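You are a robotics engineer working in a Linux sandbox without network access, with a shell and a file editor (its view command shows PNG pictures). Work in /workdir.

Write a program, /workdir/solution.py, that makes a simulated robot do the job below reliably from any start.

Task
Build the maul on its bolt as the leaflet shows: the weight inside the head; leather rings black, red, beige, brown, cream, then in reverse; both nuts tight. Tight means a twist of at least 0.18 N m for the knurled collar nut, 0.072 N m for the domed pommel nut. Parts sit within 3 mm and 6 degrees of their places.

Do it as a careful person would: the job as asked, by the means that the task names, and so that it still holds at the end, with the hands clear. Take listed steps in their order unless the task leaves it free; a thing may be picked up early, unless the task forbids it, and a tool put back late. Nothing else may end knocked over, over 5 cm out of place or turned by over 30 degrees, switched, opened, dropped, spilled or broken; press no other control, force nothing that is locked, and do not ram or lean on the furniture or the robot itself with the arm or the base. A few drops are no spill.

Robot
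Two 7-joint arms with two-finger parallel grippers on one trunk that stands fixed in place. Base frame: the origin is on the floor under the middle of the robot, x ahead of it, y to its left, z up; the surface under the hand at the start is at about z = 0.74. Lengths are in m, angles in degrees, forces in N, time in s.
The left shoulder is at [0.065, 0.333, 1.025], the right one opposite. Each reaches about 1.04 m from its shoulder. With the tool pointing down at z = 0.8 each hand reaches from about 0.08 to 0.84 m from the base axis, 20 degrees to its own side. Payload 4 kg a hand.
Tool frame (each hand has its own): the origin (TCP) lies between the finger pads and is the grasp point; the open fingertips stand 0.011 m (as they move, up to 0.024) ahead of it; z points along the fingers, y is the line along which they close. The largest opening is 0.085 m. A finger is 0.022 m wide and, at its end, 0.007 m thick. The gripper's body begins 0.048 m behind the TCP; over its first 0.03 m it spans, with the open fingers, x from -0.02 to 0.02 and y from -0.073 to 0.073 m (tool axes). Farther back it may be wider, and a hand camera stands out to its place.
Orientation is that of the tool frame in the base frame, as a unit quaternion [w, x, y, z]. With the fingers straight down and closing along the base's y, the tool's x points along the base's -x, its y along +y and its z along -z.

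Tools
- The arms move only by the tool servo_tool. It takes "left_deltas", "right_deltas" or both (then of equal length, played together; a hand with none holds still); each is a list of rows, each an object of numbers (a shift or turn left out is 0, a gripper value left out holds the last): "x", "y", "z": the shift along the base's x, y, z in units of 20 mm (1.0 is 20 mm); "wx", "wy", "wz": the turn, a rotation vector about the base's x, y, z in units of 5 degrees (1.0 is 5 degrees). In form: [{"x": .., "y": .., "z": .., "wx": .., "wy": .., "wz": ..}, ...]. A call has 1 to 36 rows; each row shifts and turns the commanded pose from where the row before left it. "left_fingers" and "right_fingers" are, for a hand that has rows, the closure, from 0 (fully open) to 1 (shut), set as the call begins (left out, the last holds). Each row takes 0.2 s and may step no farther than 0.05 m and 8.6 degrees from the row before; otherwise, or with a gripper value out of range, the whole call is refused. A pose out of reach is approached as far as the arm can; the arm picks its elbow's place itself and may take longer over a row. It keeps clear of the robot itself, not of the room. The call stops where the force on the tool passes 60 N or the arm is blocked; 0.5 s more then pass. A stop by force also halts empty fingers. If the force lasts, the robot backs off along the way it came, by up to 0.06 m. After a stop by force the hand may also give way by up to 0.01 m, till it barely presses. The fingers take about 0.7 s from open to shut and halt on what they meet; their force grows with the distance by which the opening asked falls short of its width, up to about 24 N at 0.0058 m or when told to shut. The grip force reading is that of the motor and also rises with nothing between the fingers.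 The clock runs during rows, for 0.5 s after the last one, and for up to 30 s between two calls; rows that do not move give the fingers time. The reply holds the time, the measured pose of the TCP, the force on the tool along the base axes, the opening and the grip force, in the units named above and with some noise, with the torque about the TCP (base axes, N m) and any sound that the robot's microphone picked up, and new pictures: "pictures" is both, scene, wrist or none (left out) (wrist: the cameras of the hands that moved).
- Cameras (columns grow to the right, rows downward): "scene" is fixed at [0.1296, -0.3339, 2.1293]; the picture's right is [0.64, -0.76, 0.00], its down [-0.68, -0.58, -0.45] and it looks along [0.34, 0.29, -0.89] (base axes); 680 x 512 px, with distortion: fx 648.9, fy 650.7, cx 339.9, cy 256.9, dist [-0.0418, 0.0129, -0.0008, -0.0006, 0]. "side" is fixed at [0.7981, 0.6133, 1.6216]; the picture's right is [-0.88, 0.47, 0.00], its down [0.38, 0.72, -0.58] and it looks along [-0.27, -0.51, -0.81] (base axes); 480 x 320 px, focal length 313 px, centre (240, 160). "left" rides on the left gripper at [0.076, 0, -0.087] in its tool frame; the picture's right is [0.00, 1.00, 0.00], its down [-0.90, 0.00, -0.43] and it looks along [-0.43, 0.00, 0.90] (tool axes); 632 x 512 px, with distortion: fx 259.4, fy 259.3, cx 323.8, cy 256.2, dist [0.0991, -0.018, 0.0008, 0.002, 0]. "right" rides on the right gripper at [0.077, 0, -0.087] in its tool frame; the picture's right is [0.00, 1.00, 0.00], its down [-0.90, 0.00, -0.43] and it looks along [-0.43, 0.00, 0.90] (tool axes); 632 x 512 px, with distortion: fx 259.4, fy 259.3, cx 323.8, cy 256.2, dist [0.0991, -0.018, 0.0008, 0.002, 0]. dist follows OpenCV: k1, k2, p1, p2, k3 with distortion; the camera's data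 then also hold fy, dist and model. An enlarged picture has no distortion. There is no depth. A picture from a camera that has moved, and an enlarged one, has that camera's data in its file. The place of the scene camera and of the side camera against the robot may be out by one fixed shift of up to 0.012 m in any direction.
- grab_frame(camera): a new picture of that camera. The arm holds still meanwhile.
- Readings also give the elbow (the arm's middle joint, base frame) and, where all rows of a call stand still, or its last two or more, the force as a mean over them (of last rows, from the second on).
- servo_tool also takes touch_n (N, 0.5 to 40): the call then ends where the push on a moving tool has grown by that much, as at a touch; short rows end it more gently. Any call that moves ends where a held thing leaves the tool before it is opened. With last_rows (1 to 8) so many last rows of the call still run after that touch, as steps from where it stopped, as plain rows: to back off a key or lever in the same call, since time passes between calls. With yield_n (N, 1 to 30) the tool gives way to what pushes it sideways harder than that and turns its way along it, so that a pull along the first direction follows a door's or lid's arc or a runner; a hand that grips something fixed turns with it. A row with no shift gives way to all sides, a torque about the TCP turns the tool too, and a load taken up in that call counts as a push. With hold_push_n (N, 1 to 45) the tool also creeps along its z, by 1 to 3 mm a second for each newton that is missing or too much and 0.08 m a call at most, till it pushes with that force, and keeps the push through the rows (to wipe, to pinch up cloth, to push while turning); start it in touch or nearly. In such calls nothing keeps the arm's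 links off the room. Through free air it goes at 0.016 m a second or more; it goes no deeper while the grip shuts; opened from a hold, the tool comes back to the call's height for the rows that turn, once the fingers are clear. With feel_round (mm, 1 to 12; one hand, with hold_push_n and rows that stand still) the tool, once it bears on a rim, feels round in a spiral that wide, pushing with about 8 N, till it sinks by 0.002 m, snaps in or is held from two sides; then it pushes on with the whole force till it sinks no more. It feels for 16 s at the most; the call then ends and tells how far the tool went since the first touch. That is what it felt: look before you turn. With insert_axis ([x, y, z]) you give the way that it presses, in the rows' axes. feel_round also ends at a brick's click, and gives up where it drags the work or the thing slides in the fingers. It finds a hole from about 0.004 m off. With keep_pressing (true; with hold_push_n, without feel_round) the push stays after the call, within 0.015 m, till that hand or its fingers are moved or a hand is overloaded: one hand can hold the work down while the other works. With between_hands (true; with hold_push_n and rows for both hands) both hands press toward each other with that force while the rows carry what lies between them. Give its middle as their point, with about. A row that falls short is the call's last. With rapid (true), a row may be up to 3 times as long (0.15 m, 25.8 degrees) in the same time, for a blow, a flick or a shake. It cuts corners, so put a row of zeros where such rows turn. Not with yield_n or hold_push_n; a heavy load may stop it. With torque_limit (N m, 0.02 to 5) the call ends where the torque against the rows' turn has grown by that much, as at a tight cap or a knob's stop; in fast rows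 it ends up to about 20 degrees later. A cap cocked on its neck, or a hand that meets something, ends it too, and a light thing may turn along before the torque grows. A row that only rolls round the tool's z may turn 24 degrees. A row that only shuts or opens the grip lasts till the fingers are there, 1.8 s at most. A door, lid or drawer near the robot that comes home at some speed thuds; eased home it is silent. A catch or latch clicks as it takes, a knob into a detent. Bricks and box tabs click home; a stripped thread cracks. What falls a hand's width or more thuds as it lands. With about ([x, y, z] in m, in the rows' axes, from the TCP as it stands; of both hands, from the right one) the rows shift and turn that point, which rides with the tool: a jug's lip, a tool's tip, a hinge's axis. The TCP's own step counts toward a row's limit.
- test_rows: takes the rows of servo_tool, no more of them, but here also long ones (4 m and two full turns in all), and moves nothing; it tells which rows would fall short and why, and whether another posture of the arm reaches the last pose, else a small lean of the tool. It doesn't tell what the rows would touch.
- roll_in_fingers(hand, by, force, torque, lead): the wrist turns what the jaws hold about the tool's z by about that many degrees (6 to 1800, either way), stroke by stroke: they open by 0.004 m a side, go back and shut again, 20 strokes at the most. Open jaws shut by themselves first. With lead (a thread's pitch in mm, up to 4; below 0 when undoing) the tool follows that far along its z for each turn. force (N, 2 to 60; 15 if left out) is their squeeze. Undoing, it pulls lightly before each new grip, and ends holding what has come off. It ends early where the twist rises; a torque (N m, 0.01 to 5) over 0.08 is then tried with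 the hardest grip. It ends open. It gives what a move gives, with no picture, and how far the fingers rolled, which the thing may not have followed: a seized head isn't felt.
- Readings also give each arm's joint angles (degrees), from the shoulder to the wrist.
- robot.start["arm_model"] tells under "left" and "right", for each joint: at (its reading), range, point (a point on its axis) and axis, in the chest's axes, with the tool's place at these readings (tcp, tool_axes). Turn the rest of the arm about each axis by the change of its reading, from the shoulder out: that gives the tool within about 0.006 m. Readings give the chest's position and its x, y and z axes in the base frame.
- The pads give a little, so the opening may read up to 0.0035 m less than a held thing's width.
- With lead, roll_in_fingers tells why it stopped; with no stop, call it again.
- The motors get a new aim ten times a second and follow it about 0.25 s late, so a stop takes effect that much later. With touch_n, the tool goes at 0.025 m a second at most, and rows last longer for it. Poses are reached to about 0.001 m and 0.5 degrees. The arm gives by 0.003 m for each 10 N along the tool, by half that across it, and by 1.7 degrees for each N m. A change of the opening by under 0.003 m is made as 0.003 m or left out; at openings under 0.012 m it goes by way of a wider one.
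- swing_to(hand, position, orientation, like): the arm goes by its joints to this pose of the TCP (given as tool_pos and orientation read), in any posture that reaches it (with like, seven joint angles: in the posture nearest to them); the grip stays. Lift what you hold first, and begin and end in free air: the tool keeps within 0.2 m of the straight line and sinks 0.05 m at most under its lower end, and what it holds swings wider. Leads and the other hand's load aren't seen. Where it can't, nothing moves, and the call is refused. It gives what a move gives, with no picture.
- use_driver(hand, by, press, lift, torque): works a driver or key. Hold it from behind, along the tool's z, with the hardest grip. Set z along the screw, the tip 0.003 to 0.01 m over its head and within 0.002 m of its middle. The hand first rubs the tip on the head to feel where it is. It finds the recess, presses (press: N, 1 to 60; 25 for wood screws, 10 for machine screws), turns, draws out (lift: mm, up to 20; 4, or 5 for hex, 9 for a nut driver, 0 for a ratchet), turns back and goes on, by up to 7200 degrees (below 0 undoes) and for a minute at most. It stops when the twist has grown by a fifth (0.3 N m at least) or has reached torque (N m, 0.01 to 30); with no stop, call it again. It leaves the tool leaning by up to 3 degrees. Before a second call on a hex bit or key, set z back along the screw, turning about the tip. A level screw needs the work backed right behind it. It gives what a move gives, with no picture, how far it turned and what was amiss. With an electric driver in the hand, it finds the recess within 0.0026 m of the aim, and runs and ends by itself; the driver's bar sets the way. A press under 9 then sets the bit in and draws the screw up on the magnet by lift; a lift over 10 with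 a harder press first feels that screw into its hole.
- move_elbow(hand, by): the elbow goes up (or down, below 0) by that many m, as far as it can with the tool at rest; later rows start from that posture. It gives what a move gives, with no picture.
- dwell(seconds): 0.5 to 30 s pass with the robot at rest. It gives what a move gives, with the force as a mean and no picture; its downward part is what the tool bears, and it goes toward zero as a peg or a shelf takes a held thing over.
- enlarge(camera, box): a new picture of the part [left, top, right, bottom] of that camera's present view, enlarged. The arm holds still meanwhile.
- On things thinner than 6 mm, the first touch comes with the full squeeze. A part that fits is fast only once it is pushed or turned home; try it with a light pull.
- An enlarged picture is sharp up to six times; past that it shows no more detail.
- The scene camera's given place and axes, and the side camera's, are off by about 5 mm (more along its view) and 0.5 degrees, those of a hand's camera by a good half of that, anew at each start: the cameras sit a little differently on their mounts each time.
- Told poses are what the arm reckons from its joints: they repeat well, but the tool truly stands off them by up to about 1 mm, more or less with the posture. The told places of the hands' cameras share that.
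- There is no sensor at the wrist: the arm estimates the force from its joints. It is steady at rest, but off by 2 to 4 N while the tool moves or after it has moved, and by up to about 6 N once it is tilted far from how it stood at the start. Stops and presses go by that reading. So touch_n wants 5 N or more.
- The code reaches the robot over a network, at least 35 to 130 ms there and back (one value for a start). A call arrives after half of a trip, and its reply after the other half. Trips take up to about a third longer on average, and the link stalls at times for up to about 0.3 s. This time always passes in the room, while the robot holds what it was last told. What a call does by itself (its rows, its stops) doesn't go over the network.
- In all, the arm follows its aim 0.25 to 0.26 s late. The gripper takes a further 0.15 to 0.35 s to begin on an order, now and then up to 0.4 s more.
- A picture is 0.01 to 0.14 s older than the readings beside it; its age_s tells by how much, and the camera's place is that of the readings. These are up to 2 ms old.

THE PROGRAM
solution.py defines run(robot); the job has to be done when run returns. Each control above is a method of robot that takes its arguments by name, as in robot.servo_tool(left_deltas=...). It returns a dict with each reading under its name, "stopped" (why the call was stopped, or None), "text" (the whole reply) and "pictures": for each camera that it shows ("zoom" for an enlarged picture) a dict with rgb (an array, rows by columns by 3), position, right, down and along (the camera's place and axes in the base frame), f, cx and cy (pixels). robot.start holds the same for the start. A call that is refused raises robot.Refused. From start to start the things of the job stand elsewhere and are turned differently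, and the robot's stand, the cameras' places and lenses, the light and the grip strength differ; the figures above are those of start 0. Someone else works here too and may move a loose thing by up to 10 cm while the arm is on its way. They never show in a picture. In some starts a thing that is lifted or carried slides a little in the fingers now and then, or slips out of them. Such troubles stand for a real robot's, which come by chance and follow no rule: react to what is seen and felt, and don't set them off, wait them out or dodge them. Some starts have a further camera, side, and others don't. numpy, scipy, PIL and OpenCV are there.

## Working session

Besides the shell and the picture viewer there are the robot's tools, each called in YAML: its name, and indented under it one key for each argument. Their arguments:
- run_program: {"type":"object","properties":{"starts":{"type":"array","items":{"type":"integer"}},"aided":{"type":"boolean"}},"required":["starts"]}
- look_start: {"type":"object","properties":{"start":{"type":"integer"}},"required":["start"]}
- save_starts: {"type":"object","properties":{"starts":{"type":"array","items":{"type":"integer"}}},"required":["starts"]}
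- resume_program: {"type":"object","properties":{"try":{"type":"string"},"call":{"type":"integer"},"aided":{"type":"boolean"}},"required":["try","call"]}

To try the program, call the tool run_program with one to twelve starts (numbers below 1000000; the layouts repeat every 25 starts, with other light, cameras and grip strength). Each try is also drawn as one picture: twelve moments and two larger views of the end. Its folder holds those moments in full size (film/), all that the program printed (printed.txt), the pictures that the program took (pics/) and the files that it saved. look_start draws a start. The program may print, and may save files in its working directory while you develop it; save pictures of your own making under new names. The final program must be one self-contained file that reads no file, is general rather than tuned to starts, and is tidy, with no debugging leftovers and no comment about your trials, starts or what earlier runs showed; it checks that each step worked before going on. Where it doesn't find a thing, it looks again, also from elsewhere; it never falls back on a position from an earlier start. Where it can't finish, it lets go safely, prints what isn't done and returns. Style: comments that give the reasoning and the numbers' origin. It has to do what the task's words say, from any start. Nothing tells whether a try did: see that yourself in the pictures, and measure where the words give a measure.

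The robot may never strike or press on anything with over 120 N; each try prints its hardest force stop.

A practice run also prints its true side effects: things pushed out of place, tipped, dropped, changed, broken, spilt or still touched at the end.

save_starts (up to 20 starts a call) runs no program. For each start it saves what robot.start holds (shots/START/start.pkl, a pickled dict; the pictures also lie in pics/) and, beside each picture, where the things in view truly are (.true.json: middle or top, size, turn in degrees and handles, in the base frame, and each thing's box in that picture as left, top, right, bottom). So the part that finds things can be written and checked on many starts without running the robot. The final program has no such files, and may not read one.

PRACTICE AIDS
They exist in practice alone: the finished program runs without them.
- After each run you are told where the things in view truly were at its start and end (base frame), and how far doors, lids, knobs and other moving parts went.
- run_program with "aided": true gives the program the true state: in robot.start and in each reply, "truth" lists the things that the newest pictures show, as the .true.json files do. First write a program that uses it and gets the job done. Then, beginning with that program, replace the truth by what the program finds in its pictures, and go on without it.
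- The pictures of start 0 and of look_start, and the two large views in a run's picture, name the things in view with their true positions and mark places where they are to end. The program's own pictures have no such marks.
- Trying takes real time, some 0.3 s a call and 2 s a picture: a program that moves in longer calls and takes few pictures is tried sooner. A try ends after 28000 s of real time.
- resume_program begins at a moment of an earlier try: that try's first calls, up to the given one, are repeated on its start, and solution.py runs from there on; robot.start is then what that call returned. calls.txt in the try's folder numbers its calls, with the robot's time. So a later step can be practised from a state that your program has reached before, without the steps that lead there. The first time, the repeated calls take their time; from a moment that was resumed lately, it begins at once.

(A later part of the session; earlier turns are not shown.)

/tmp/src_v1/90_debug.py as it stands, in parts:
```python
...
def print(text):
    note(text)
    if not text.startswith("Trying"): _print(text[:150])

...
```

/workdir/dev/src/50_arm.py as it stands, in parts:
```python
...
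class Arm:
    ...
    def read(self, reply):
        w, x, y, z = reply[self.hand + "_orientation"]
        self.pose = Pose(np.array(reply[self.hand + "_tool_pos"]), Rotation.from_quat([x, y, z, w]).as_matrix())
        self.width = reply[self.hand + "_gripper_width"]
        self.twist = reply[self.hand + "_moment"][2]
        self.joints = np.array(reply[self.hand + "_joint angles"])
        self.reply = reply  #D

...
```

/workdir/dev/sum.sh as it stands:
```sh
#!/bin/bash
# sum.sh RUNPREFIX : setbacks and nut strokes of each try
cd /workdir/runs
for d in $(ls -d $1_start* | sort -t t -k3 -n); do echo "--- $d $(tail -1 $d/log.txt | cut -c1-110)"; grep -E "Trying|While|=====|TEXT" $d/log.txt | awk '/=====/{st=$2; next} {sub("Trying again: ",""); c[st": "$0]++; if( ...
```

```bash
cd /workdir; ls runs | tail -30; bash dev/sum.sh 033; df -h /workdir | tail -1
```

```text
019_start6
020_start6
021_start6
022_start6
023_start6
023_start7
024_start6
025_start6
026_start7
027_start7
028_start1
028_start12
028_start14
028_start16
028_start22
028_start23
028_start3
028_start4
029_start22
030_start22
031_start22
032_start22
033_start1
033_start14
033_start16
033_start18
033_start23
033_start3
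033_start4
033_start5
--- 033_start1 Stopped: the collar nut would not go on. Not on the bolt: collar nut, black ring, red ring, beige ring, brown 
   1x 4: TEXT heard: thud
   3x 4: the collar nut slipped out of the fingers.
   1x 4: the fingers shut to 9.5 mm on the collar nut.
49/19/10 89/10/10 226/17/10 352/5/10 487/16/10 676/9/10 706/29/10 753/17/10 780/27/10 928/27/10 1105/27/10 1451/17/10 1648/17/10 1757/18/10 1779/22/10 1857/18/10 44/14/10 58/13/10 219/10/10 256/7/10 325/8/10 397/11/10 486/29/10 509/22/10 832/23/10 919/27/10 98
--- 033_start3 Stopped: the steel weight would not go on. Not on the bolt: steel weight, nylon head, brass plate, collar nut,
   1x 0: TEXT heard: thud
   1x 0: the brass plate slipped out of the fingers.
   12x 1: the steel weight is no longer where it was.

--- 033_start4 The maul is built and both nuts are tight.
   1x 16: the pommel nut slipped out of the fingers.
2021/4/10 2038/17/10 2042/3/10 2091/19/10 2106/15/10 2167/1/10 2170/2/10 2173/3/10 2004/27/10 2081/16/10 2105/23/10 2107/2/10 2115/8/10 2122/7/10 2127/4/10 2128/1/10 
--- 033_start5 Stopped: the steel weight would not go on. Not on the bolt: steel weight, nylon head, brass plate, collar nut,
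   2x 1: the steel weight is no longer where it was.
   10x 1: there is no room round the steel weight.

--- 033_start14 The maul is built and both nuts are tight.
   1x 9: TEXT heard: thud
   1x 9: the cream ring slipped out of the fingers.
   1x 16: TEXT heard: thud
   1x 16: the pommel nut slipped out of the fingers.
2012/23/10 2085/12/10 2088/2/10 2109/21/10 2166/27/10 2173/6/10 2175/1/10 2185/10/10 2189/3/10 2194/5/10 2199/4/10 1930/14/10 2017/27/10 2064/17/10 2071/6/10 2095/23/10 2140/15/10 2147/6/10 2163/15/10 2165/2/10 2167/2/10 2169/2/10 
--- 033_start16 The maul is built and both nuts are tight.
   1x 3: TEXT heard: thud
   1x 3: the brass plate slipped out of the fingers.
   1x 4: the collar nut slipped out of the fingers.
   1x 9: TEXT heard: thud, thud
   1x 9: the cream ring slipped out of the fingers.
   1x 12: TEXT heard: thud
   1x 12: the beige ring slipped out of the fingers.
2047/10/10 2058/11/10 2167/19/10 2171/4/10 2196/24/10 2235/9/10 2317/23/10 2324/6/10 2330/6/10 2357/27/10 2389/1/10 2401/12/10 2432/1/10 2445/13/10 2479/3/10 2540/0/10 2571/2/10 2573/1/10 2576/3/10 2101/4/10 2116/14/10 2167/21/10 2217/20/10 2227/9/10 2243/16/1
--- 033_start18 Stopped: the steel weight would not go on. Not on the bolt: steel weight, nylon head, brass plate, collar nut,
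   12x 1: the steel weight is no longer where it was.

--- 033_start23 While standing back: the left arm did not get to where it was sent.
   12x 8: the left arm did not get to where it was sent.
   3x 8: While standing back: the left arm did not get to where it was sent.
2158/16/10 2162/3/10 2165/3/10 2167/1/10 
/dev/vda        252G  4.0G   78G   5% /
```

```bash
cd /workdir/runs/033_start1; ls | head -30; grep -n "===== 4" log.txt; sed -n '/===== 4/,$p' log.txt | cut -c1-200 | grep -v "^stroke" | grep -v STOP | head -120
```

```text
calls.txt
ck_00_step.bin
ck_01_step.bin
ck_02_step.bin
ck_03_step.bin
ck_04_screw.bin
ck_04_step.bin
film
film.png
log.txt
pics
printed.txt
solution.py
72:===== 4 collar nut 244.8 44.7
===== 4 collar nut 244.8 44.7
checkpoint 4 step t 244.8
identify collar nut [620.6 -363.2 749.3] 12.5 0.364 {err 49.6 -534.2 -4.7 tilt 0 yaw -89.0} colour [11.3 41.0 -19.4]
identify collar nut [719.8 -155.0 753.9] 0 0.282 {err 148.8 -326.0 -0.1 tilt 0 yaw -89.0} colour [-23.0 39.5 -47.3]
identify collar nut [659.4 -126.6 753.9] 0 0.309 {err 88.4 -297.6 -0.1 tilt 0 yaw -89.0} colour [17.6 38.8 -14.0]
identify collar nut [627.2 383.4 764.0] 89.8 0.413 {err 56.2 212.4 10.0 tilt 0 yaw -89.0} colour [15.2 34.1 -5.0]
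identify collar nut [708.5 305.7 764.4] 85.6 0.342 {err 137.5 134.7 10.4 tilt 0 yaw -89.0} colour [10.8 36.8 -10.7]
identify collar nut [571.6 172.1 754.0] 0 0.724 {err 0.6 1.1 0.0 tilt 0 yaw -89.0} colour [21.7 39.2 -52.4]
closer [572.5 172.2 754.5] 0 0.838 {err 1.5 1.2 0.5 tilt 0 yaw -89.0}
final [572.5 172.2 754.5] 0 0.838 {err 1.5 1.2 0.5 tilt 0 yaw -89.0}
grasp left az 0 lean 50 roll 0 overhang -1.5
in hand [-0.0 0.0 -0.2] 50.0 0.863 w 0.0318 {err 0.9 0.8 0.7 tilt 0 yaw -89.0}
TEXT heard: thud
Trying again: the collar nut slipped out of the fingers.
identify collar nut [719.7 -155.2 753.9] 0 0.279 {err 144.7 -326.2 -0.1 tilt 0 yaw -80.0} colour [-21.1 40.1 -47.1]
identify collar nut [620.6 -363.4 749.3] 13.0 0.361 {err 45.6 -534.4 -4.7 tilt 0 yaw -80.0} colour [12.3 40.5 -19.3]
identify collar nut [627.3 383.6 764.0] 89.5 0.416 {err 52.3 212.6 10.0 tilt 0 yaw -80.0} colour [16.0 34.2 -5.6]
identify collar nut [575.3 171.9 754.0] 0 0.728 {err 0.3 0.9 0.0 tilt 0 yaw -80.0} colour [24.4 39.0 -52.0]
closer [576.4 172.0 754.4] 0 0.849 {err 1.4 1.0 0.4 tilt 0 yaw -80.0}
final [576.4 172.0 754.4] 0 0.849 {err 1.4 1.0 0.4 tilt 0 yaw -80.0}
grasp left az 0 lean 50 roll 0 overhang -1.5
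Trying again: the collar nut slipped out of the fingers.
identify collar nut [719.8 -155.2 753.9] 0 0.269 {err 145.8 -328.2 -0.1 tilt 0 yaw -80.0} colour [-21.4 39.9 -47.5]
identify collar nut [620.5 -363.4 749.4] 12.4 0.349 {err 46.5 -536.4 -4.6 tilt 0 yaw -80.0} colour [12.4 40.8 -19.1]
identify collar nut [627.0 383.3 764.0] 90.0 0.412 {err 53.0 210.3 10.0 tilt 0 yaw -80.0} colour [15.1 34.0 -5.0]
identify collar nut [708.2 305.8 764.2] 84.9 0.333 {err 134.2 132.8 10.2 tilt 0 yaw -80.0} colour [10.0 35.9 -9.7]
identify collar nut [575.1 173.7 754.0] 0 0.71 {err 1.1 0.7 0.0 tilt 0 yaw -80.0} colour [23.2 38.9 -52.7]
closer [575.2 174.2 754.4] 0 0.798 {err 1.2 1.2 0.4 tilt 0 yaw -80.0}
closer [575.4 173.6 754.8] 0 0.808 {err 1.4 0.6 0.8 tilt 0 yaw -80.0}
  foot 748.6 748.0
final [575.4 173.6 754.8] 0 0.808 {err 1.4 0.6 0.8 tilt 0 yaw -80.0}
grasp left az 45.0 lean 50 roll 0 overhang -1.5
Trying again: the collar nut slipped out of the fingers.
identify collar nut [721.5 -154.2 758.5] 21.5 0.295 {err 147.5 -327.2 4.5 tilt 0 yaw -80.0} colour [-20.7 39.4 -46.2]
identify collar nut [620.6 -363.3 749.3] 10.3 0.35 {err 46.6 -536.3 -4.7 tilt 0 yaw -80.0} colour [12.9 40.8 -19.8]
identify collar nut [659.5 -125.6 746.0] 0 0.307 {err 85.5 -298.6 -8.0 tilt 0 yaw -80.0} colour [18.7 33.8 -12.3]
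identify collar nut [568.4 147.4 746.0] 0 0.695 {err -5.6 -25.6 -8.0 tilt 0 yaw -80.0} colour [26.6 39.2 -53.6]
closer [570.2 146.5 746.4] 0 0.813 {err -3.8 -26.5 -7.6 tilt 0 yaw -80.0}
closer [569.7 146.5 746.5] 0 0.835 {err -4.3 -26.5 -7.5 tilt 0 yaw -80.0}
  foot 740.5 740.0
final [569.7 146.5 746.5] 0 0.835 {err -4.3 -26.5 -7.5 tilt 0 yaw -80.0}
grasp left az -60.0 lean 50 roll 1.39e-17 overhang -1.5
in hand [-0.1 0.0 0.3] 49.8 0.878 w 0.0315 {err 1.6 0.2 1.3 tilt 180 yaw 56.0}
line up [-0.0 -0.0 0.1] 49.9 0.876 tip [0.0 0.3 0.0] 0.924
  lowered 956.5 short 0 F [-2.5 1.6 1.4] {err -22.3 12.2 -16.2 tilt 180 yaw 109.0}
  lowered 849.0 short 0 F [-2.5 1.4 1.2] {err -22.6 12.8 -124.0 tilt 180 yaw 109.0}
  lowered 845.0 short 0 F [-2.5 1.5 1.7] {err -22.8 13.0 -128.4 tilt 180 yaw 109.0}
checkpoint 4 screw t 455.9
Trying again: the fingers shut to 9.5 mm on the collar nut.
on bolt [-0.3 -0.3 1.4] 0.62 {err 1.3 1.0 1.4 tilt 180 yaw 56.0}
checkpoint 4 screw t 484.8
   miss [0.6 0.8 -1.5] 9 0.15
   miss [0.2 1.1 -1.3] 1 0.15
   miss [-0.1 -1.6 0.5] 1 0.15
   miss [0.1 0.8 -1.6] 9 0.15
   miss [0.8 1.0 1.3] 9 0.15
   miss [-0.8 -1.6 -0.6] 1 0.15
   miss [0.2 -1.0 1.9] 9 0.15
   miss [-0.4 -1.5 0.4] 1 0.15
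   miss [1.1 1.2 0.1] 1 0.15
on bolt [-0.071 1.188 0.907] 0.642 {err 1.5 1.5 0.9 tilt 180 yaw -64.0}
on bolt [0.2 1.1 1.3] 0.631 {err 1.7 1.4 1.3 tilt 180 yaw -64.0}
checkpoint 4 screw t 1262.3
   miss [0.5 0.6 1.5] 9 0.15
   miss [1.3 1.3 2.1] 9 0.15
   miss [-0.4 -0.4 -1.5] 1 0.15
   miss [0.3 -0.9 1.6] 1 0.15
   miss [-0.6 0.7 -1.6] 1 0.15
   miss [0.2 0.4 -1.6] 16 0.15
   miss [0.9 1.7 0.3] 3 0.15
   miss [-0.9 -1.3 -0.4] 1 0.15
   miss [0.1 1.7 -0.7] 9 0.15
   miss [0.2 1.6 -0.6] 9 0.15
on bolt [0.3 1.1 1.4] 0.637 {err 1.9 1.5 1.4 tilt 180 yaw -84.0}
on bolt [0.129 1.118 1.068] 0.637 {err 1.7 1.5 1.1 tilt 180 yaw -84.0}
checkpoint 4 screw t 2028.7
   miss [1.5 1.9 2.4] 9 0.15
   miss [-0.4 -0.1 -1.6] 9 0.15
   miss [-1.2 -0.0 -1.2] 1 0.15
   miss [1.4 0.9 0.6] 1 0.15
   miss [0.6 -0.5 2.0] 1 0.15
   miss [1.6 1.5 2.0] 9 0.15
   miss [-0.8 0.2 -1.7] 1 0.15
   miss [1.000 0.600 1.100] 1 0.15
   miss [1.4 0.6 1.0] 9 0.15
   miss [-0.6 -0.6 -1.9] 1 0.15
   miss [0.6 1.2 -1.0] 3 0.15
on bolt [0.4 1.2 0.6] 0.622 {err 2.0 1.5 0.6 tilt 180 yaw -51.0}
on bolt [0.2 1.3 1.0] 0.632 {err 1.8 1.7 1.0 tilt 180 yaw -51.0}
checkpoint 4 screw t 2781.3
   miss [1.150 0.819 1.200] 7 0.15
   miss [-0.6 0.0 -1.5] 9 0.15
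   miss [0.5 1.7 0.3] 3 0.15
   miss [-1.1 0.1 -1.2] 9 0.15
   miss [-1.5 -0.3 0.5] 1 0.15
   miss [-0.4 0.7 -1.4] 9 0.15
   miss [-0.2 0.8 -1.5] 9 0.15
   miss [-1.5 -0.6 -1.3] 1 0.15
   miss [-0.5 -0.4 -2.1] 9 0.15
   miss [-0.3 0.8 -1.5] 9 0.15
on bolt [0.1 1.5 1.0] 0.605 {err 1.6 1.9 1.0 tilt 180 yaw -162.0}
on bolt [-0.0 1.2 0.9] 0.627 {err 1.5 1.6 0.9 tilt 180 yaw -162.0}
checkpoint 4 screw t 3580.5
   miss [0.4 1.0 -1.5] 9 0.15
   miss [1.0 1.6 -0.1] 3 0.15
   miss [1.0 0.9 -1.5] 9 0.15
   miss [0.9 2.4 2.1] 9 0.15
   miss [0.5 1.4 0.6] 1 0.15
   miss [-0.5 -1.4 1.3] 1 0.15
   miss [0.2 -0.3 1.6] 3 0.15
   miss [-0.4 1.0 -1.5] 9 0.15
on bolt [0.0 1.3 1.2] 0.62 {err 1.6 1.6 1.2 tilt 180 yaw 101.0}
on bolt [-0.016 1.198 1.128] 0.622 {err 1.5 1.6 1.1 tilt 180 yaw 101.0}
checkpoint 4 screw t 4359.7
   miss [0.5 1.3 1.5] 9 0.15
   miss [-0.8 -1.8 0.5] 1 0.15
   miss [0.3 1.1 -1.3] 9 0.15
   miss [-0.2 0.4 -1.7] 1 0.15
   miss [1.2 0.7 3.0] 9 0.15
   miss [-0.2 -1.2 1.8] 3 0.15
```

```bash
cd /workdir/runs/033_start1; cat printed.txt | tail -20; ls pics | wc -l; ls film; ls -la *.png *.json 2>/dev/null; tail -3 calls.txt
```

```text
Stopped: the collar nut would not go on. Not on the bolt: collar nut, black ring, red ring, beige ring, brown ring, cream ring, cream ring, brown ring
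236
00_0s.png
01_99s.png
02_316s.png
03_673s.png
04_1029s.png
05_1565s.png
06_2379s.png
07_2925s.png
08_3599s.png
09_4426s.png
10_5726s.png
11_6683s.png
-rw-r--r-- 1 agent agent 1227197 Jan  1  1970 film.png
3758 6678.7 s servo_tool
3759 6680.1 s servo_tool
3760 6682.5 s swing_to
```

```bash
cd /workdir/runs/033_start1; grep -n "checkpoint 4 screw" log.txt | head -3; sed -n '/checkpoint 4 screw t 455.9/,+14p' log.txt | cut -c1-200; awk '$2>=425 && $2<=490' calls.txt | tr '\n' ';'; ls pics | sed -n 60,130p | tr '\n' ' '; grep -h "lowered" ../033_start4/log.txt | sed -n 18,24p | cut -c1-120
```

```text
122:checkpoint 4 screw t 455.9
126:checkpoint 4 screw t 484.8
176:checkpoint 4 screw t 1262.3
checkpoint 4 screw t 455.9
stroke 0 z 844.6 total 51.0 51.0 True 42
Trying again: the fingers shut to 9.5 mm on the collar nut.
on bolt [-0.3 -0.3 1.4] 0.62 {err 1.3 1.0 1.4 tilt 180 yaw 56.0}
checkpoint 4 screw t 484.8
stroke 0 z 836.1 total 29.9 29.9 True 10
left STOP stopped in row 11 (left hand): the torque grew by the amount asked; the commanded pose is now the measured one [0.619 0.035 0.856] [-0.600 0.400 1.100]
stroke 1 z 835.9 total 49.4 19.6 False 10
left STOP stopped in row 6 (left hand): the torque grew by the amount asked; the commanded pose is now the measured one [0.621 0.038 0.857] [-1.8 0.0 1.3]
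stroke 3 z 835.7 total 89.6 10.2 False 10
left STOP stopped in row 11 (left hand): the torque grew by the amount asked; the commanded pose is now the measured one [0.620 0.036 0.856] [-1.0 1.0 1.7]
stroke 8 z 834.9 total 226.6 17.1 False 10
   miss [0.6 0.8 -1.5] 9 0.15
stroke 10 z 834.7 total 286.5 29.7 True 10
left STOP stopped in row 4 (left hand): the torque grew by the amount asked; the commanded pose is now the measured one [0.618 0.032 0.855] [-2.2 2.6 0.9]
271 425.6 s servo_tool;272 425.7 s enlarge;273 427.2 s servo_tool;274 427.4 s enlarge;275 428.8 s servo_tool;276 431.2 s servo_tool;277 432.8 s servo_tool;278 434.4 s servo_tool;279 434.5 s enlarge;280 437.0 s servo_tool;281 445.4 s swing_to;282 446.4 s servo_tool;283 446.5 s enlarge;284 448.1 s servo_tool;285 449.7 s servo_tool;286 454.7 s servo_tool;287 455.9 s servo_tool;288 458.2 s servo_tool;289 459.4 s servo_tool;290 460.4 s servo_tool;291 463.4 s servo_tool;292 465.1 s servo_tool;293 466.5 s servo_tool;294 468.2 s servo_tool;295 471.9 s swing_to;296 474.5 s servo_tool;297 474.6 s enlarge;298 475.8 s servo_tool;299 477.9 s servo_tool;300 479.1 s swing_to;301 481.7 s servo_tool;302 483.2 s servo_tool;303 484.8 s servo_tool;304 489.7 s servo_tool;077_zoom.png 088_zoom.json 088_zoom.png 093_left.json 093_left.png 094_zoom.json 094_zoom.png 099_zoom.json 099_zoom.png 102_zoom.json 102_zoom.png 108_zoom.json 108_zoom.png 112_zoom.json 112_zoom.png 1229_zoom.json 1229_zoom.png 1233_zoom.json 1233_zoom.png 123_zoom.json 123_zoom.png 127_left.json 127_left.png 128_zoom.json 128_zoom.png 133_zoom.json 133_zoom.png 135_zoom.json 135_zoom.png 141_zoom.json 141_zoom.png 146_zoom.json 146_zoom.png 158_zoom.json 158_zoom.png 162_left.json 162_left.png 163_zoom.json 163_zoom.png 1668_zoom.json 1668_zoom.png 1672_zoom.json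 1672_zoom.png 168_zoom.json 168_zoom.png 173_zoom.json 173_zoom.png 178_zoom.json 178_zoom.png 187_zoom.json 187_zoom.png 191_left.json 191_left.png 195_right.json 195_right.png 196_zoom.json 196_zoom.png 198_right.json 198_right.png 199_zoom.json 199_zoom.png 200_zoom.json 200_zoom.png 203_left.json 203_left.png 204_zoom.json 204_zoom.png 205_zoom.json 205_zoom.png 208_left.json 208_left.png   lowered 830.6 short 0 F [-1.3 -0.4 1.0] {err 0.5 0.5 63.3 tilt 0 yaw -114.0}
  lowered 956.5 short 0 F [-3.0 -0.1 0.3] {err -22.3 13.4 -16.3 tilt 0 yaw -110.0}
  lowered 849.0 short 0 F [-1.9 1.3 0.2] {err -22.3 13.5 -124.1 tilt 0 yaw -110.0}
  lowered 845.0 short 0 F [-2.5 0.4 2.6] {err -22.0 13.3 -126.8 tilt 0 yaw -110.0}
  lowered 955.5 short 0 F [-1.100 -0.600 1.100] {err -18.7 12.7 -16.9 tilt 0 yaw 33.0}
  lowered 848.0 short 0 F [-2.1 -0.2 0.9] {err -18.5 12.1 -124.1 tilt 0 yaw 33.0}
  lowered 845.7 short 0 F [-3.1 0.3 0.5] {err -18.4 12.2 -125.8 tilt 0 yaw 33.0}
```

```bash
cd /workdir/runs/033_start1; ls pics | grep png | sort -n | sed -n 35,80p | tr '\n' ' '; cat /workdir/dev/mont.py
```

```text
102_zoom.png 108_zoom.png 112_zoom.png 123_zoom.png 127_left.png 128_zoom.png 133_zoom.png 135_zoom.png 141_zoom.png 146_zoom.png 158_zoom.png 162_left.png 163_zoom.png 168_zoom.png 173_zoom.png 178_zoom.png 187_zoom.png 191_left.png 195_right.png 196_zoom.png 198_right.png 199_zoom.png 200_zoom.png 203_left.png 204_zoom.png 205_zoom.png 208_left.png 209_zoom.png 213_zoom.png 219_zoom.png 225_left.png 229_right.png 230_zoom.png 232_right.png 233_zoom.png 236_left.png 237_zoom.png 239_left.png 241_left.png 242_zoom.png 247_zoom.png 257_left.png 260_right.png 261_zoom.png 263_right.png 264_zoom.png import sys,cv2,numpy as np,os
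# mont.py out cols scale files...
out,cols,sc=sys.argv[1],int(sys.argv[2]),float(sys.argv[3]);fs=sys.argv[4:]
ims=[cv2.imread(f) for f in fs]
H=max(i.shape[0] for i in ims);W=max(i.shape[1] for i in ims)
T=[]
for f,i in zip(fs,ims):
    t=np.zeros((H,W,3),np.uint8);t[:i.shape[0],:i.shape[1]]=i
    t=cv2.resize(t,None,fx=sc,fy=sc,interpolation=cv2.INTER_AREA if sc<1 else cv2.INTER_CUBIC)
    cv2.putText(t,os.path.basename(f)[:-4],(4,14),0,0.5,(0,255,255),1);T.append(t)
while len(T)%cols:T.append(T[0]*0)
cv2.imwrite(out,np.vstack([np.hstack(T[i:i+cols]) for i in range(0,len(T),cols)]))
```

```bash
cd /workdir/runs/033_start1; ls pics | grep png | sort -n | sed -n 81,95p | tr '\n' ' '; cd /workdir; P=runs/033_start1/pics; python3 dev/mont.py view/m.png 3 0.8 $P/135_zoom.png $P/141_zoom.png $P/146_zoom.png $P/274_zoom.png $P/279_zoom.png $P/283_zoom.png
```

```text
268_left.png 269_zoom.png 270_zoom.png 272_left.png 274_left.png 275_zoom.png 279_zoom.png 282_zoom.png 292_left.png 295_right.png 296_zoom.png 298_right.png 299_zoom.png 301_right.png 302_zoom.png [ WARN:0@0.040] global loadsave.cpp:275 findDecoder imread_('runs/033_start1/pics/274_zoom.png'): can't open/read file: check file path/integrity
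[ WARN:0@0.051] global loadsave.cpp:275 findDecoder imread_('runs/033_start1/pics/283_zoom.png'): can't open/read file: check file path/integrity
Traceback (most recent call last):
  File "/workdir/dev/mont.py", line 5, in <module>
    H=max(i.shape[0] for i in ims);W=max(i.shape[1] for i in ims)
  File "/workdir/dev/mont.py", line 5, in <genexpr>
    H=max(i.shape[0] for i in ims);W=max(i.shape[1] for i in ims)
          ^^^^^^^
AttributeError: 'NoneType' object has no attribute 'shape'
```

View /workdir/view/m.png

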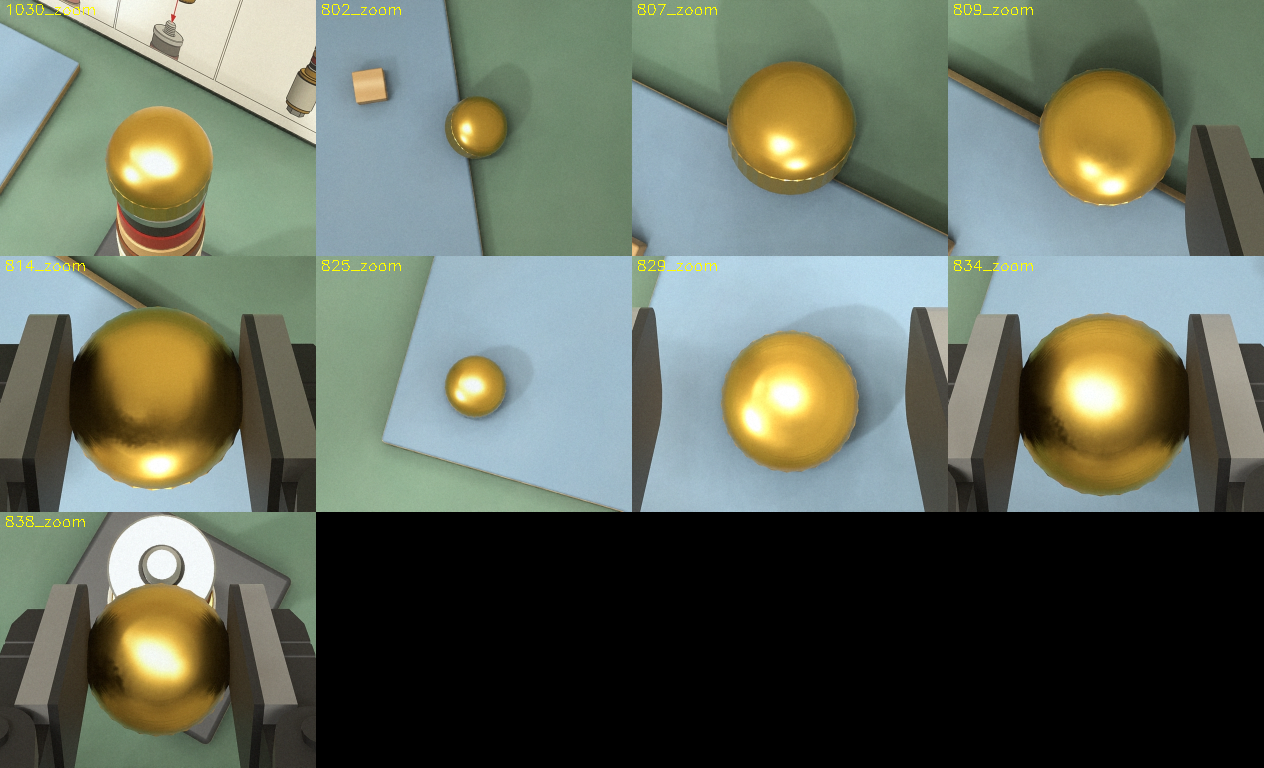

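```bash
cd /workdir/runs/033_start1; ls pics | grep png | sort -n | sed -n 95,125p | tr '\n' ' '; cat pics/302_zoom.json | head -c 600; cd /workdir; P=runs/033_start1/pics; python3 dev/mont.py view/m.png 4 0.6 $P/213_zoom.png $P/219_zoom.png $P/242_zoom.png $P/247_zoom.png $P/270_zoom.png $P/275_zoom.png $P/279_zoom.png $P/282_zoom.png
```

```text
302_zoom.png 305_left.png 308_left.png 309_zoom.png 313_zoom.png 315_zoom.png 320_zoom.png 325_zoom.png 340_zoom.png 787_zoom.png 791_zoom.png 1229_zoom.png 1233_zoom.png 1668_zoom.png 1672_zoom.png 2106_zoom.png 2110_zoom.png 2543_zoom.png 2547_zoom.png 2979_zoom.png 2983_zoom.png 3415_zoom.png 3419_zoom.png 3850_zoom.png {"position": [0.6085, -0.1403, 1.1614], "right": [0.3393, -0.9407, -0.0021], "down": [-0.9407, -0.3392, 0.0069], "along": [-0.0072, -0.0003, -1.0], "f": 1568.0, "cx": 306.1, "cy": 469.4, "age_s": 0.046}
```

View /workdir/view/m.png

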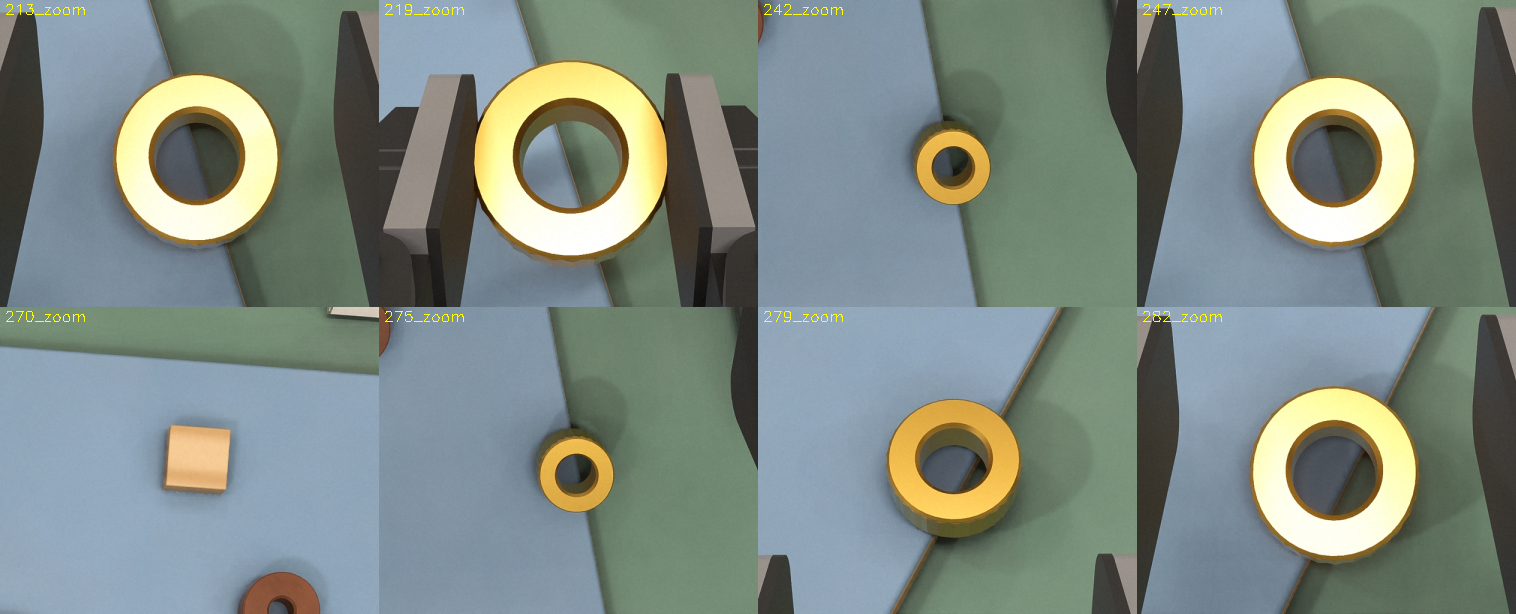

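```bash
cd /workdir; P=runs/033_start1/pics; python3 dev/mont.py view/m.png 4 0.6 $P/309_zoom.png $P/313_zoom.png $P/315_zoom.png $P/320_zoom.png $P/325_zoom.png $P/340_zoom.png $P/787_zoom.png $P/219_zoom.png
```

```text
(no output)
```

View /workdir/view/m.png

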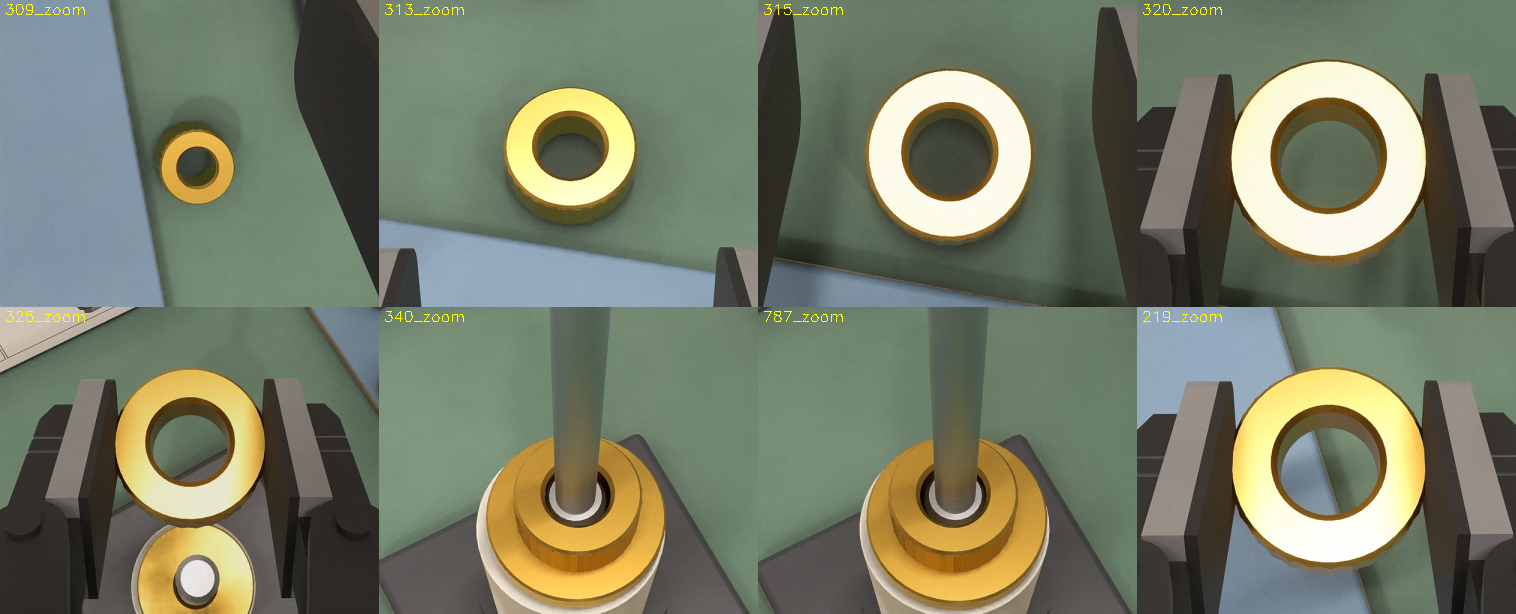

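```bash
cd /workdir/runs; python3 - <<'E'
import glob,re
import numpy as np
for d in sorted(glob.glob('028_*')+glob.glob('033_*')):
    L=open(d+'/log.txt').read().split('\n')
    step=None;n=0;out=[];last=''
    for l in L:
        if l.startswith('====='): step=' '.join(l.split()[1:3])
        if l.startswith('grasp'): n+=1; last='grasp'; g=l
        m=re.match(r'(in hand|line up) \[([^\]]*)\] (\S+) (\S+)',l)
        if m:
            v=np.array(m[2].split(),float); last=m[1]
            if np.linalg.norm(v)>1.8: out.append(f'   #{n} {step} {m[1]} {v} lean {m[3]} sc {m[4]} | {g[6:50]}')
        if l.startswith('  lowered'): last='lowered'
        if 'slipped' in l: out.append(f'   #{n} {step} SLIP after {last} | {g[6:60]}')
    print(d,n,'grasps'); print('\n'.join(out))
E
```

```text
028_start1 4 grasps

028_start12 20 grasps
   #2 1 steel line up [2.3 0.  0. ] lean 47.4 sc 0.859 | left az 109.1 lean 50 roll 9.3e-18 overhang 
   #3 2 nylon SLIP after in hand | left az 0 lean 50 roll -6.94e-18 overhang -21.5
   #4 2 nylon in hand [-1.2 -0.  -1.4] lean -34.9 sc 0.72 | left az -45.2 lean -35 roll -0.259 overhang 
   #7 4 collar line up [-0.2  0.  -2.6] lean 49.5 sc 0.84 | left az 60.0 lean 50 roll -2.78e-17 overhang
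028_start14 15 grasps
   #5 4 collar in hand [-1.6  0.8  1.8] lean 49.6 sc 0.765 | left az 0 lean 50 roll 0 overhang -1.5
   #7 4 collar in hand [-1.5  0.8  1.7] lean 49.6 sc 0.766 | left az 0 lean 50 roll -2.78e-17 overhang -1
   #8 4 collar in hand [-1.2  0.7  1.8] lean 49.8 sc 0.783 | left az -15.0 lean 50 roll 0 overhang -1.5
   #9 4 collar in hand [-1.2  0.8  1.8] lean 49.7 sc 0.759 | left az 0 lean 50 roll 2.78e-17 overhang -1.
   #10 4 collar in hand [-0.9  0.8  1.8] lean 49.8 sc 0.768 | left az -15.0 lean 50 roll 2.78e-17 overhang
   #11 4 collar in hand [-0.9  0.7  1.8] lean 49.7 sc 0.769 | left az 0 lean 50 roll -2.78e-17 overhang -1
   #12 4 collar SLIP after grasp | left az -15.0 lean 50 roll -2.78e-17 overhang -1.5
   #14 4 collar SLIP after in hand | right az 0 lean 50 roll -3.47e-18 overhang -1.5
028_start16 7 grasps
   #2 1 steel SLIP after grasp | left az 0 lean 50 roll 0 overhang -21.5
   #4 2 nylon SLIP after in hand | left az 0 lean 50 roll 0 overhang -21.5
028_start22 20 grasps
   #17 14 black in hand [-1.9 -0.  -0. ] lean 35.1 sc 0.84 | left az 75.0 lean 35 roll 0 overhang -1.5
028_start23 30 grasps

028_start3 0 grasps

028_start4 17 grasps
   #1 0 brass line up [-0.4 -0.  -1.9] lean 52.0 sc 0.798 | left az 0 lean 50 roll -6.94e-18 overhang 4
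   #9 8 brown in hand [ 1.9 -0.   0.1] lean 34.9 sc 0.825 | left az 0 lean 35 roll 0 overhang -1.5
   #13 12 beige SLIP after in hand | right az 51.5 lean 35 roll 0.214 overhang -1.5
033_start1 8 grasps
   #5 4 collar SLIP after in hand | left az 0 lean 50 roll 0 overhang -1.5
   #6 4 collar SLIP after grasp | left az 0 lean 50 roll 0 overhang -1.5
   #7 4 collar SLIP after grasp | left az 45.0 lean 50 roll 0 overhang -1.5
033_start14 20 grasps
   #10 9 cream SLIP after in hand | right az 0 lean 50 roll 0 overhang -1.5
   #19 16 pommel SLIP after in hand | right az 0 lean 38 roll 3.47e-18 overhang -2.5
033_start16 21 grasps
   #4 3 brass SLIP after in hand | left az 0 lean 50 roll 1.39e-17 overhang 4
   #6 4 collar SLIP after grasp | left az 0 lean 50 roll 0 overhang -1.5
   #8 5 black line up [-0.4 -0.  -2.8] lean 43.1 sc 0.858 | right az -60.0 lean 38 roll 0 overhang -1.5
   #12 9 cream SLIP after in hand | right az 0 lean 38 roll 0 overhang -1.5
   #16 12 beige SLIP after in hand | right az 0 lean 38 roll 0 overhang -1.5
033_start18 1 grasps

033_start23 9 grasps
   #2 1 steel in hand [-1.8 -0.  -0.2] lean 49.6 sc 0.809 | left az 0 lean 50 roll 0 overhang -21.5
   #5 4 collar in hand [-2.  -0.1 -0.6] lean 49.9 sc 0.864 | left az 0 lean 50 roll 6.94e-18 overhang -1.
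033_start3 2 grasps
   #1 0 brass in hand [-2.1 -0.  -0.2] lean 49.5 sc 0.866 | left az 60.0 lean 50 roll 2.78e-17 overhang 
   #1 0 brass SLIP after in hand | left az 60.0 lean 50 roll 2.78e-17 overhang 4
   #2 0 brass in hand [-2.1 -0.1 -0.3] lean 49.5 sc 0.899 | left az 60.0 lean 50 roll -2.78e-17 overhang
033_start4 19 grasps
   #17 16 pommel SLIP after in hand | right az 0 lean 38 roll 6.94e-18 overhang -2.5
   #18 16 pommel in hand [ 0.6  0.1 -3.5] lean 38.0 sc 0.75 | right az -13.7 lean 38 roll 8.4e-18 overhang
033_start5 1 grasps
```

```bash
cd /workdir/runs; for s in 3 5 18; do echo == $s; sed -n '/===== 1/,$p' 033_start$s/log.txt | cut -c1-150 | head -12; grep "identify steel" 033_start$s/log.txt | head -3 | cut -c1-150; ls 033_start$s/pics | grep png | sort -n | tail -8 | tr '\n' ' '; done
```

```text
== 3
===== 1 steel weight 150.9 63.1
checkpoint 1 step t 150.9
identify steel weight [635.1 -30.5 766.3] 85.2 0.563 {err 1.1 -0.5 11.3 tilt 90 yaw -178.0} colour [-17.5 19.2 13.2]
closer [634.7 -28.5 776.0] 0 0.125 {err 0.7 1.5 21.0 tilt 90 yaw -178.0}
Trying again: the steel weight is no longer where it was.
identify steel weight [634.7 -30.5 766.1] 84.9 0.565 {err 0.7 -0.5 11.1 tilt 90 yaw -178.0} colour [-17.8 19.1 13.4]
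closer [635.0 -38.3 766.0] 0 0.109 {err 1.0 -8.3 11.0 tilt 90 yaw -178.0}
Trying again: the steel weight is no longer where it was.
identify steel weight [635.1 -30.8 766.4] 84.7 0.569 {err 1.1 -0.8 11.4 tilt 90 yaw -178.0} colour [-16.4 18.8 13.2]
closer [635.1 -37.9 766.2] 0 0.122 {err 1.1 -7.9 11.2 tilt 90 yaw -178.0}
Trying again: the steel weight is no longer where it was.
identify steel weight [635.0 -30.7 766.2] 84.6 0.567 {err 1.0 -0.7 11.2 tilt 90 yaw -178.0} colour [-16.8 19.2 13.4]
identify steel weight [623.3 -465.5 776.5] 11.6 0.215 {err -10.7 -435.5 21.5 tilt 90 yaw -178.0} colour [37.2 20.8 14.7]
identify steel weight [617.6 -366.3 763.7] 89.6 0.191 {err -16.4 -336.3 8.7 tilt 90 yaw -178.0} colour [31.1 22.3 8.1]
identify steel weight [635.2 -30.4 765.3] 89.1 0.549 {err 1.2 -0.4 10.3 tilt 90 yaw -178.0} colour [-15.3 18.5 13.6]
226_zoom.png 230_zoom.png 236_left.png 237_zoom.png 241_zoom.png 247_left.png 248_zoom.png 252_zoom.png == 5
===== 1 steel weight 109.9 62.8
checkpoint 1 step t 109.9
identify steel weight [694.7 -8.4 764.4] 87.4 0.5 {err -1.3 1.6 9.4 tilt 90 yaw 179.0} colour [-11.7 18.6 15.5]
closer [696.2 -14.7 756.9] 86.0 0.2 {err 0.2 -4.7 1.9 tilt 90 yaw 179.0}
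Trying again: the steel weight is no longer where it was.
identify steel weight [694.6 -7.3 764.5] 87.9 0.515 {err -1.4 2.7 9.5 tilt 90 yaw 179.0} colour [-11.9 18.7 14.4]
closer [696.7 -10.7 755.0] 89.7 0.691 {err 0.7 -0.7 0.0 tilt 90 yaw 179.0}
closer [696.2 -10.1 755.1] 89.4 0.686 {err 0.2 -0.1 0.1 tilt 90 yaw 179.0}
  foot 739.2 740.0
final [696.2 -10.1 755.1] 89.4 0.686 {err 0.2 -0.1 0.1 tilt 90 yaw 179.0}
Trying again: there is no room round the steel weight.
identify steel weight [694.5 -7.3 764.4] 87.9 0.514 {err -1.5 2.7 9.4 tilt 90 yaw 179.0} colour [-9.6 18.9 15.7]
identify steel weight [669.2 -463.7 776.6] 12.9 0.223 {err -26.8 -453.7 21.6 tilt 90 yaw 179.0} colour [48.1 19.0 20.4]
identify steel weight [696.2 -9.0 754.7] 87.1 0.49 {err 0.2 1.0 -0.3 tilt 90 yaw 179.0} colour [-11.7 18.7 14.6]
identify steel weight [694.7 -8.4 764.4] 87.4 0.5 {err -1.3 1.6 9.4 tilt 90 yaw 179.0} colour [-11.7 18.6 15.5]
232_left.png 233_zoom.png 237_zoom.png 239_zoom.png 245_left.png 246_zoom.png 250_zoom.png 252_zoom.png == 18
===== 1 steel weight 113.7 66.0
checkpoint 1 step t 113.7
identify steel weight [621.2 184.7 767.3] 85.5 0.552 {err -5.8 -1.3 12.3 tilt 90 yaw -177.0} colour [-12.9 18.8 13.9]
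closer [627.1 171.2 756.7] 86.1 0.14 {err 0.1 -14.8 1.7 tilt 90 yaw -177.0}
Trying again: the steel weight is no longer where it was.
identify steel weight [621.2 184.8 767.2] 85.6 0.551 {err -5.8 -1.2 12.2 tilt 90 yaw -177.0} colour [-12.7 18.8 13.7]
closer [626.5 187.9 766.0] 0 0.125 {err -0.5 1.9 11.0 tilt 90 yaw -177.0}
Trying again: the steel weight is no longer where it was.
identify steel weight [621.6 184.5 767.2] 85.5 0.555 {err -5.4 -1.5 12.2 tilt 90 yaw -177.0} colour [-15.0 19.0 13.3]
closer [626.0 188.5 765.9] 0 0.114 {err -1.0 2.5 10.9 tilt 90 yaw -177.0}
Trying again: the steel weight is no longer where it was.
identify steel weight [621.1 184.6 767.1] 85.8 0.555 {err -5.9 -1.4 12.1 tilt 90 yaw -177.0} colour [-13.9 18.8 13.7]
identify steel weight [623.7 -284.1 763.5] 88.6 0.241 {err -3.3 -470.1 8.5 tilt 90 yaw -177.0} colour [44.5 16.8 25.3]
identify steel weight [621.4 184.5 766.9] 86.0 0.547 {err -5.6 -1.5 11.9 tilt 90 yaw -177.0} colour [-12.7 18.8 13.9]
identify steel weight [621.2 184.7 767.3] 85.5 0.552 {err -5.8 -1.3 12.3 tilt 90 yaw -177.0} colour [-12.9 18.8 13.9]
206_zoom.png 210_zoom.png 216_left.png 217_zoom.png 221_zoom.png 227_left.png 228_zoom.png 232_zoom.png 
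```

```bash
cd /workdir; python3 dev/mont.py view/m.png 3 0.75 runs/033_start3/pics/{247_left,248_zoom,252_zoom}.png runs/033_start5/pics/{245_left,246_zoom,252_zoom}.png runs/033_start18/pics/{227_left,228_zoom,232_zoom}.png
```

```text
(no output)
```

View /workdir/view/m.png

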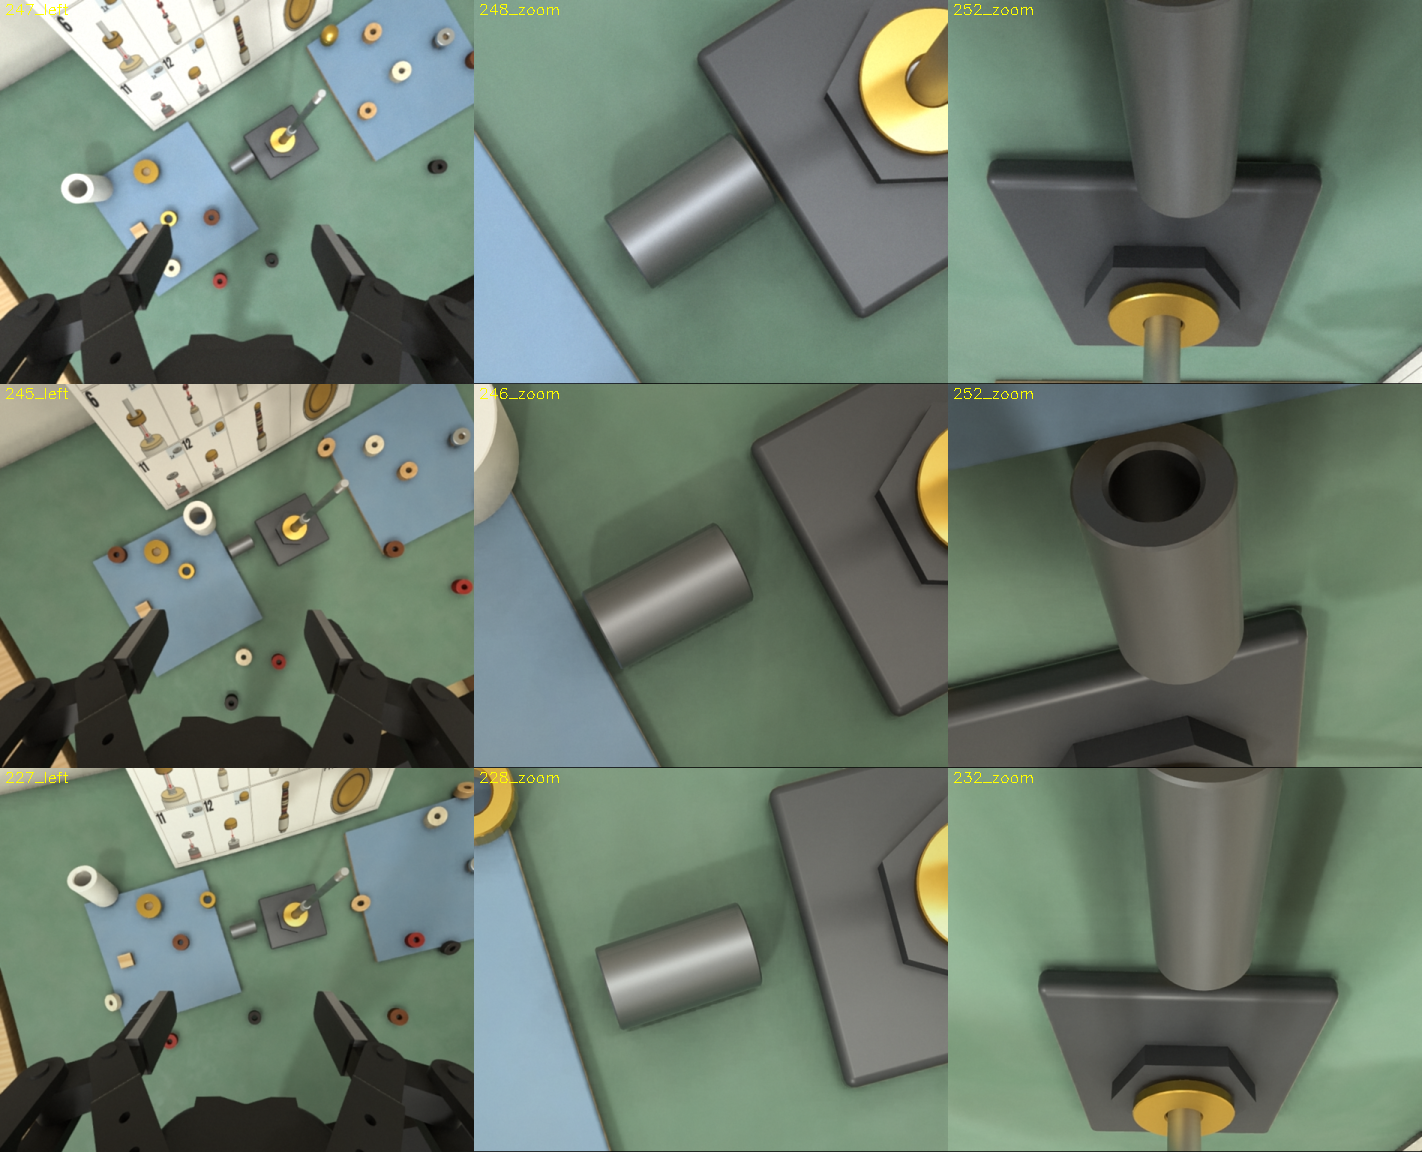

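```bash
cd /workdir/runs/033_start23; sed -n '/===== 8/,$p' log.txt | cut -c1-170 | head -14; tail -32 calls.txt | head -24 | tr '\n' ';'; grep -c "swing refused" ../0[23]*/log.txt | grep -v ":0"; grep -h "posture" ../033*/log.txt | head -20
```

```text
===== 8 brown ring 739.4 780.3
checkpoint 8 step t 780.3
identify brown ring [676.8 213.2 755.6] 7.67 0.785 {err 1.8 -1.8 2.6 tilt 0 yaw -90.0} colour [-57.3 57.8 -9.4]
closer [676.2 213.5 753.4] 0 0.804 {err 1.2 -1.5 0.4 tilt 0 yaw -90.0}
closer [676.5 213.7 753.2] 0 0.916 {err 1.5 -1.3 0.2 tilt 0 yaw -90.0}
  foot 747.2 748.0
final [676.5 213.7 753.2] 0 0.916 {err 1.5 -1.3 0.2 tilt 0 yaw -90.0}
grasp left az 0 lean 50 roll 0 overhang -1.5
in hand [-1.5 -0.1 -0.3] 49.7 0.836 w 0.0326 {err 0.9 -0.7 0.1 tilt 0 yaw -91.0}
swing refused [40.7 18.7 39.5 109.1 108.8 -14.8 -113.2] [25.6 26.7 -0.4 92.0 -0.8 11.6 1.1]
swing refused [40.7 18.7 39.5 109.1 108.8 -14.8 -113.2] [-0.9 4.0 -0.0 98.1 -0.3 62.9 1.0]
Trying again: the left arm did not get to where it was sent.
set down at [0.520 0.138 0.745] lean 49.7
swing refused [40.7 18.7 39.5 109.1 108.8 -14.8 -113.2] [54.1 22.6 2.7 98.7 53.6 69.0 -113.8]
435 758.0 s servo_tool;436 759.6 s servo_tool;437 761.2 s servo_tool;438 761.4 s enlarge;439 764.6 s servo_tool;440 768.2 s swing_to;441 769.3 s servo_tool;442 769.4 s enlarge;443 771.0 s servo_tool;444 772.8 s servo_tool;445 777.0 s servo_tool;446 778.2 s servo_tool;447 780.3 s servo_tool;448 780.4 s enlarge;449 783.0 s servo_tool;450 786.0 s swing_to;451 787.7 s swing_to;452 789.1 s servo_tool;453 789.2 s grab_frame;454 789.6 s enlarge;455 792.1 s servo_tool;456 795.4 s swing_to;457 797.4 s servo_tool;458 797.6 s enlarge;../028_start12/log.txt:2
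../028_start14/log.txt:2
../033_start23/log.txt:30
../033_start3/log.txt:1
posture [-13.4 0.3 -13.1 106.9 0.0 60.8 -0.4] [-0.3 -0.1 -0.0 107.3 0.1 60.8 -0.3]
posture [7.2 -0.2 -13.7 107.5 5.0 61.6 -22.9] [20.8 -0.7 0.0 107.9 4.8 61.7 -22.6]
posture [9.2 0.0 -12.5 107.1 4.8 61.8 -23.5] [21.9 -0.4 0.0 107.5 5.0 61.8 -23.8]
```

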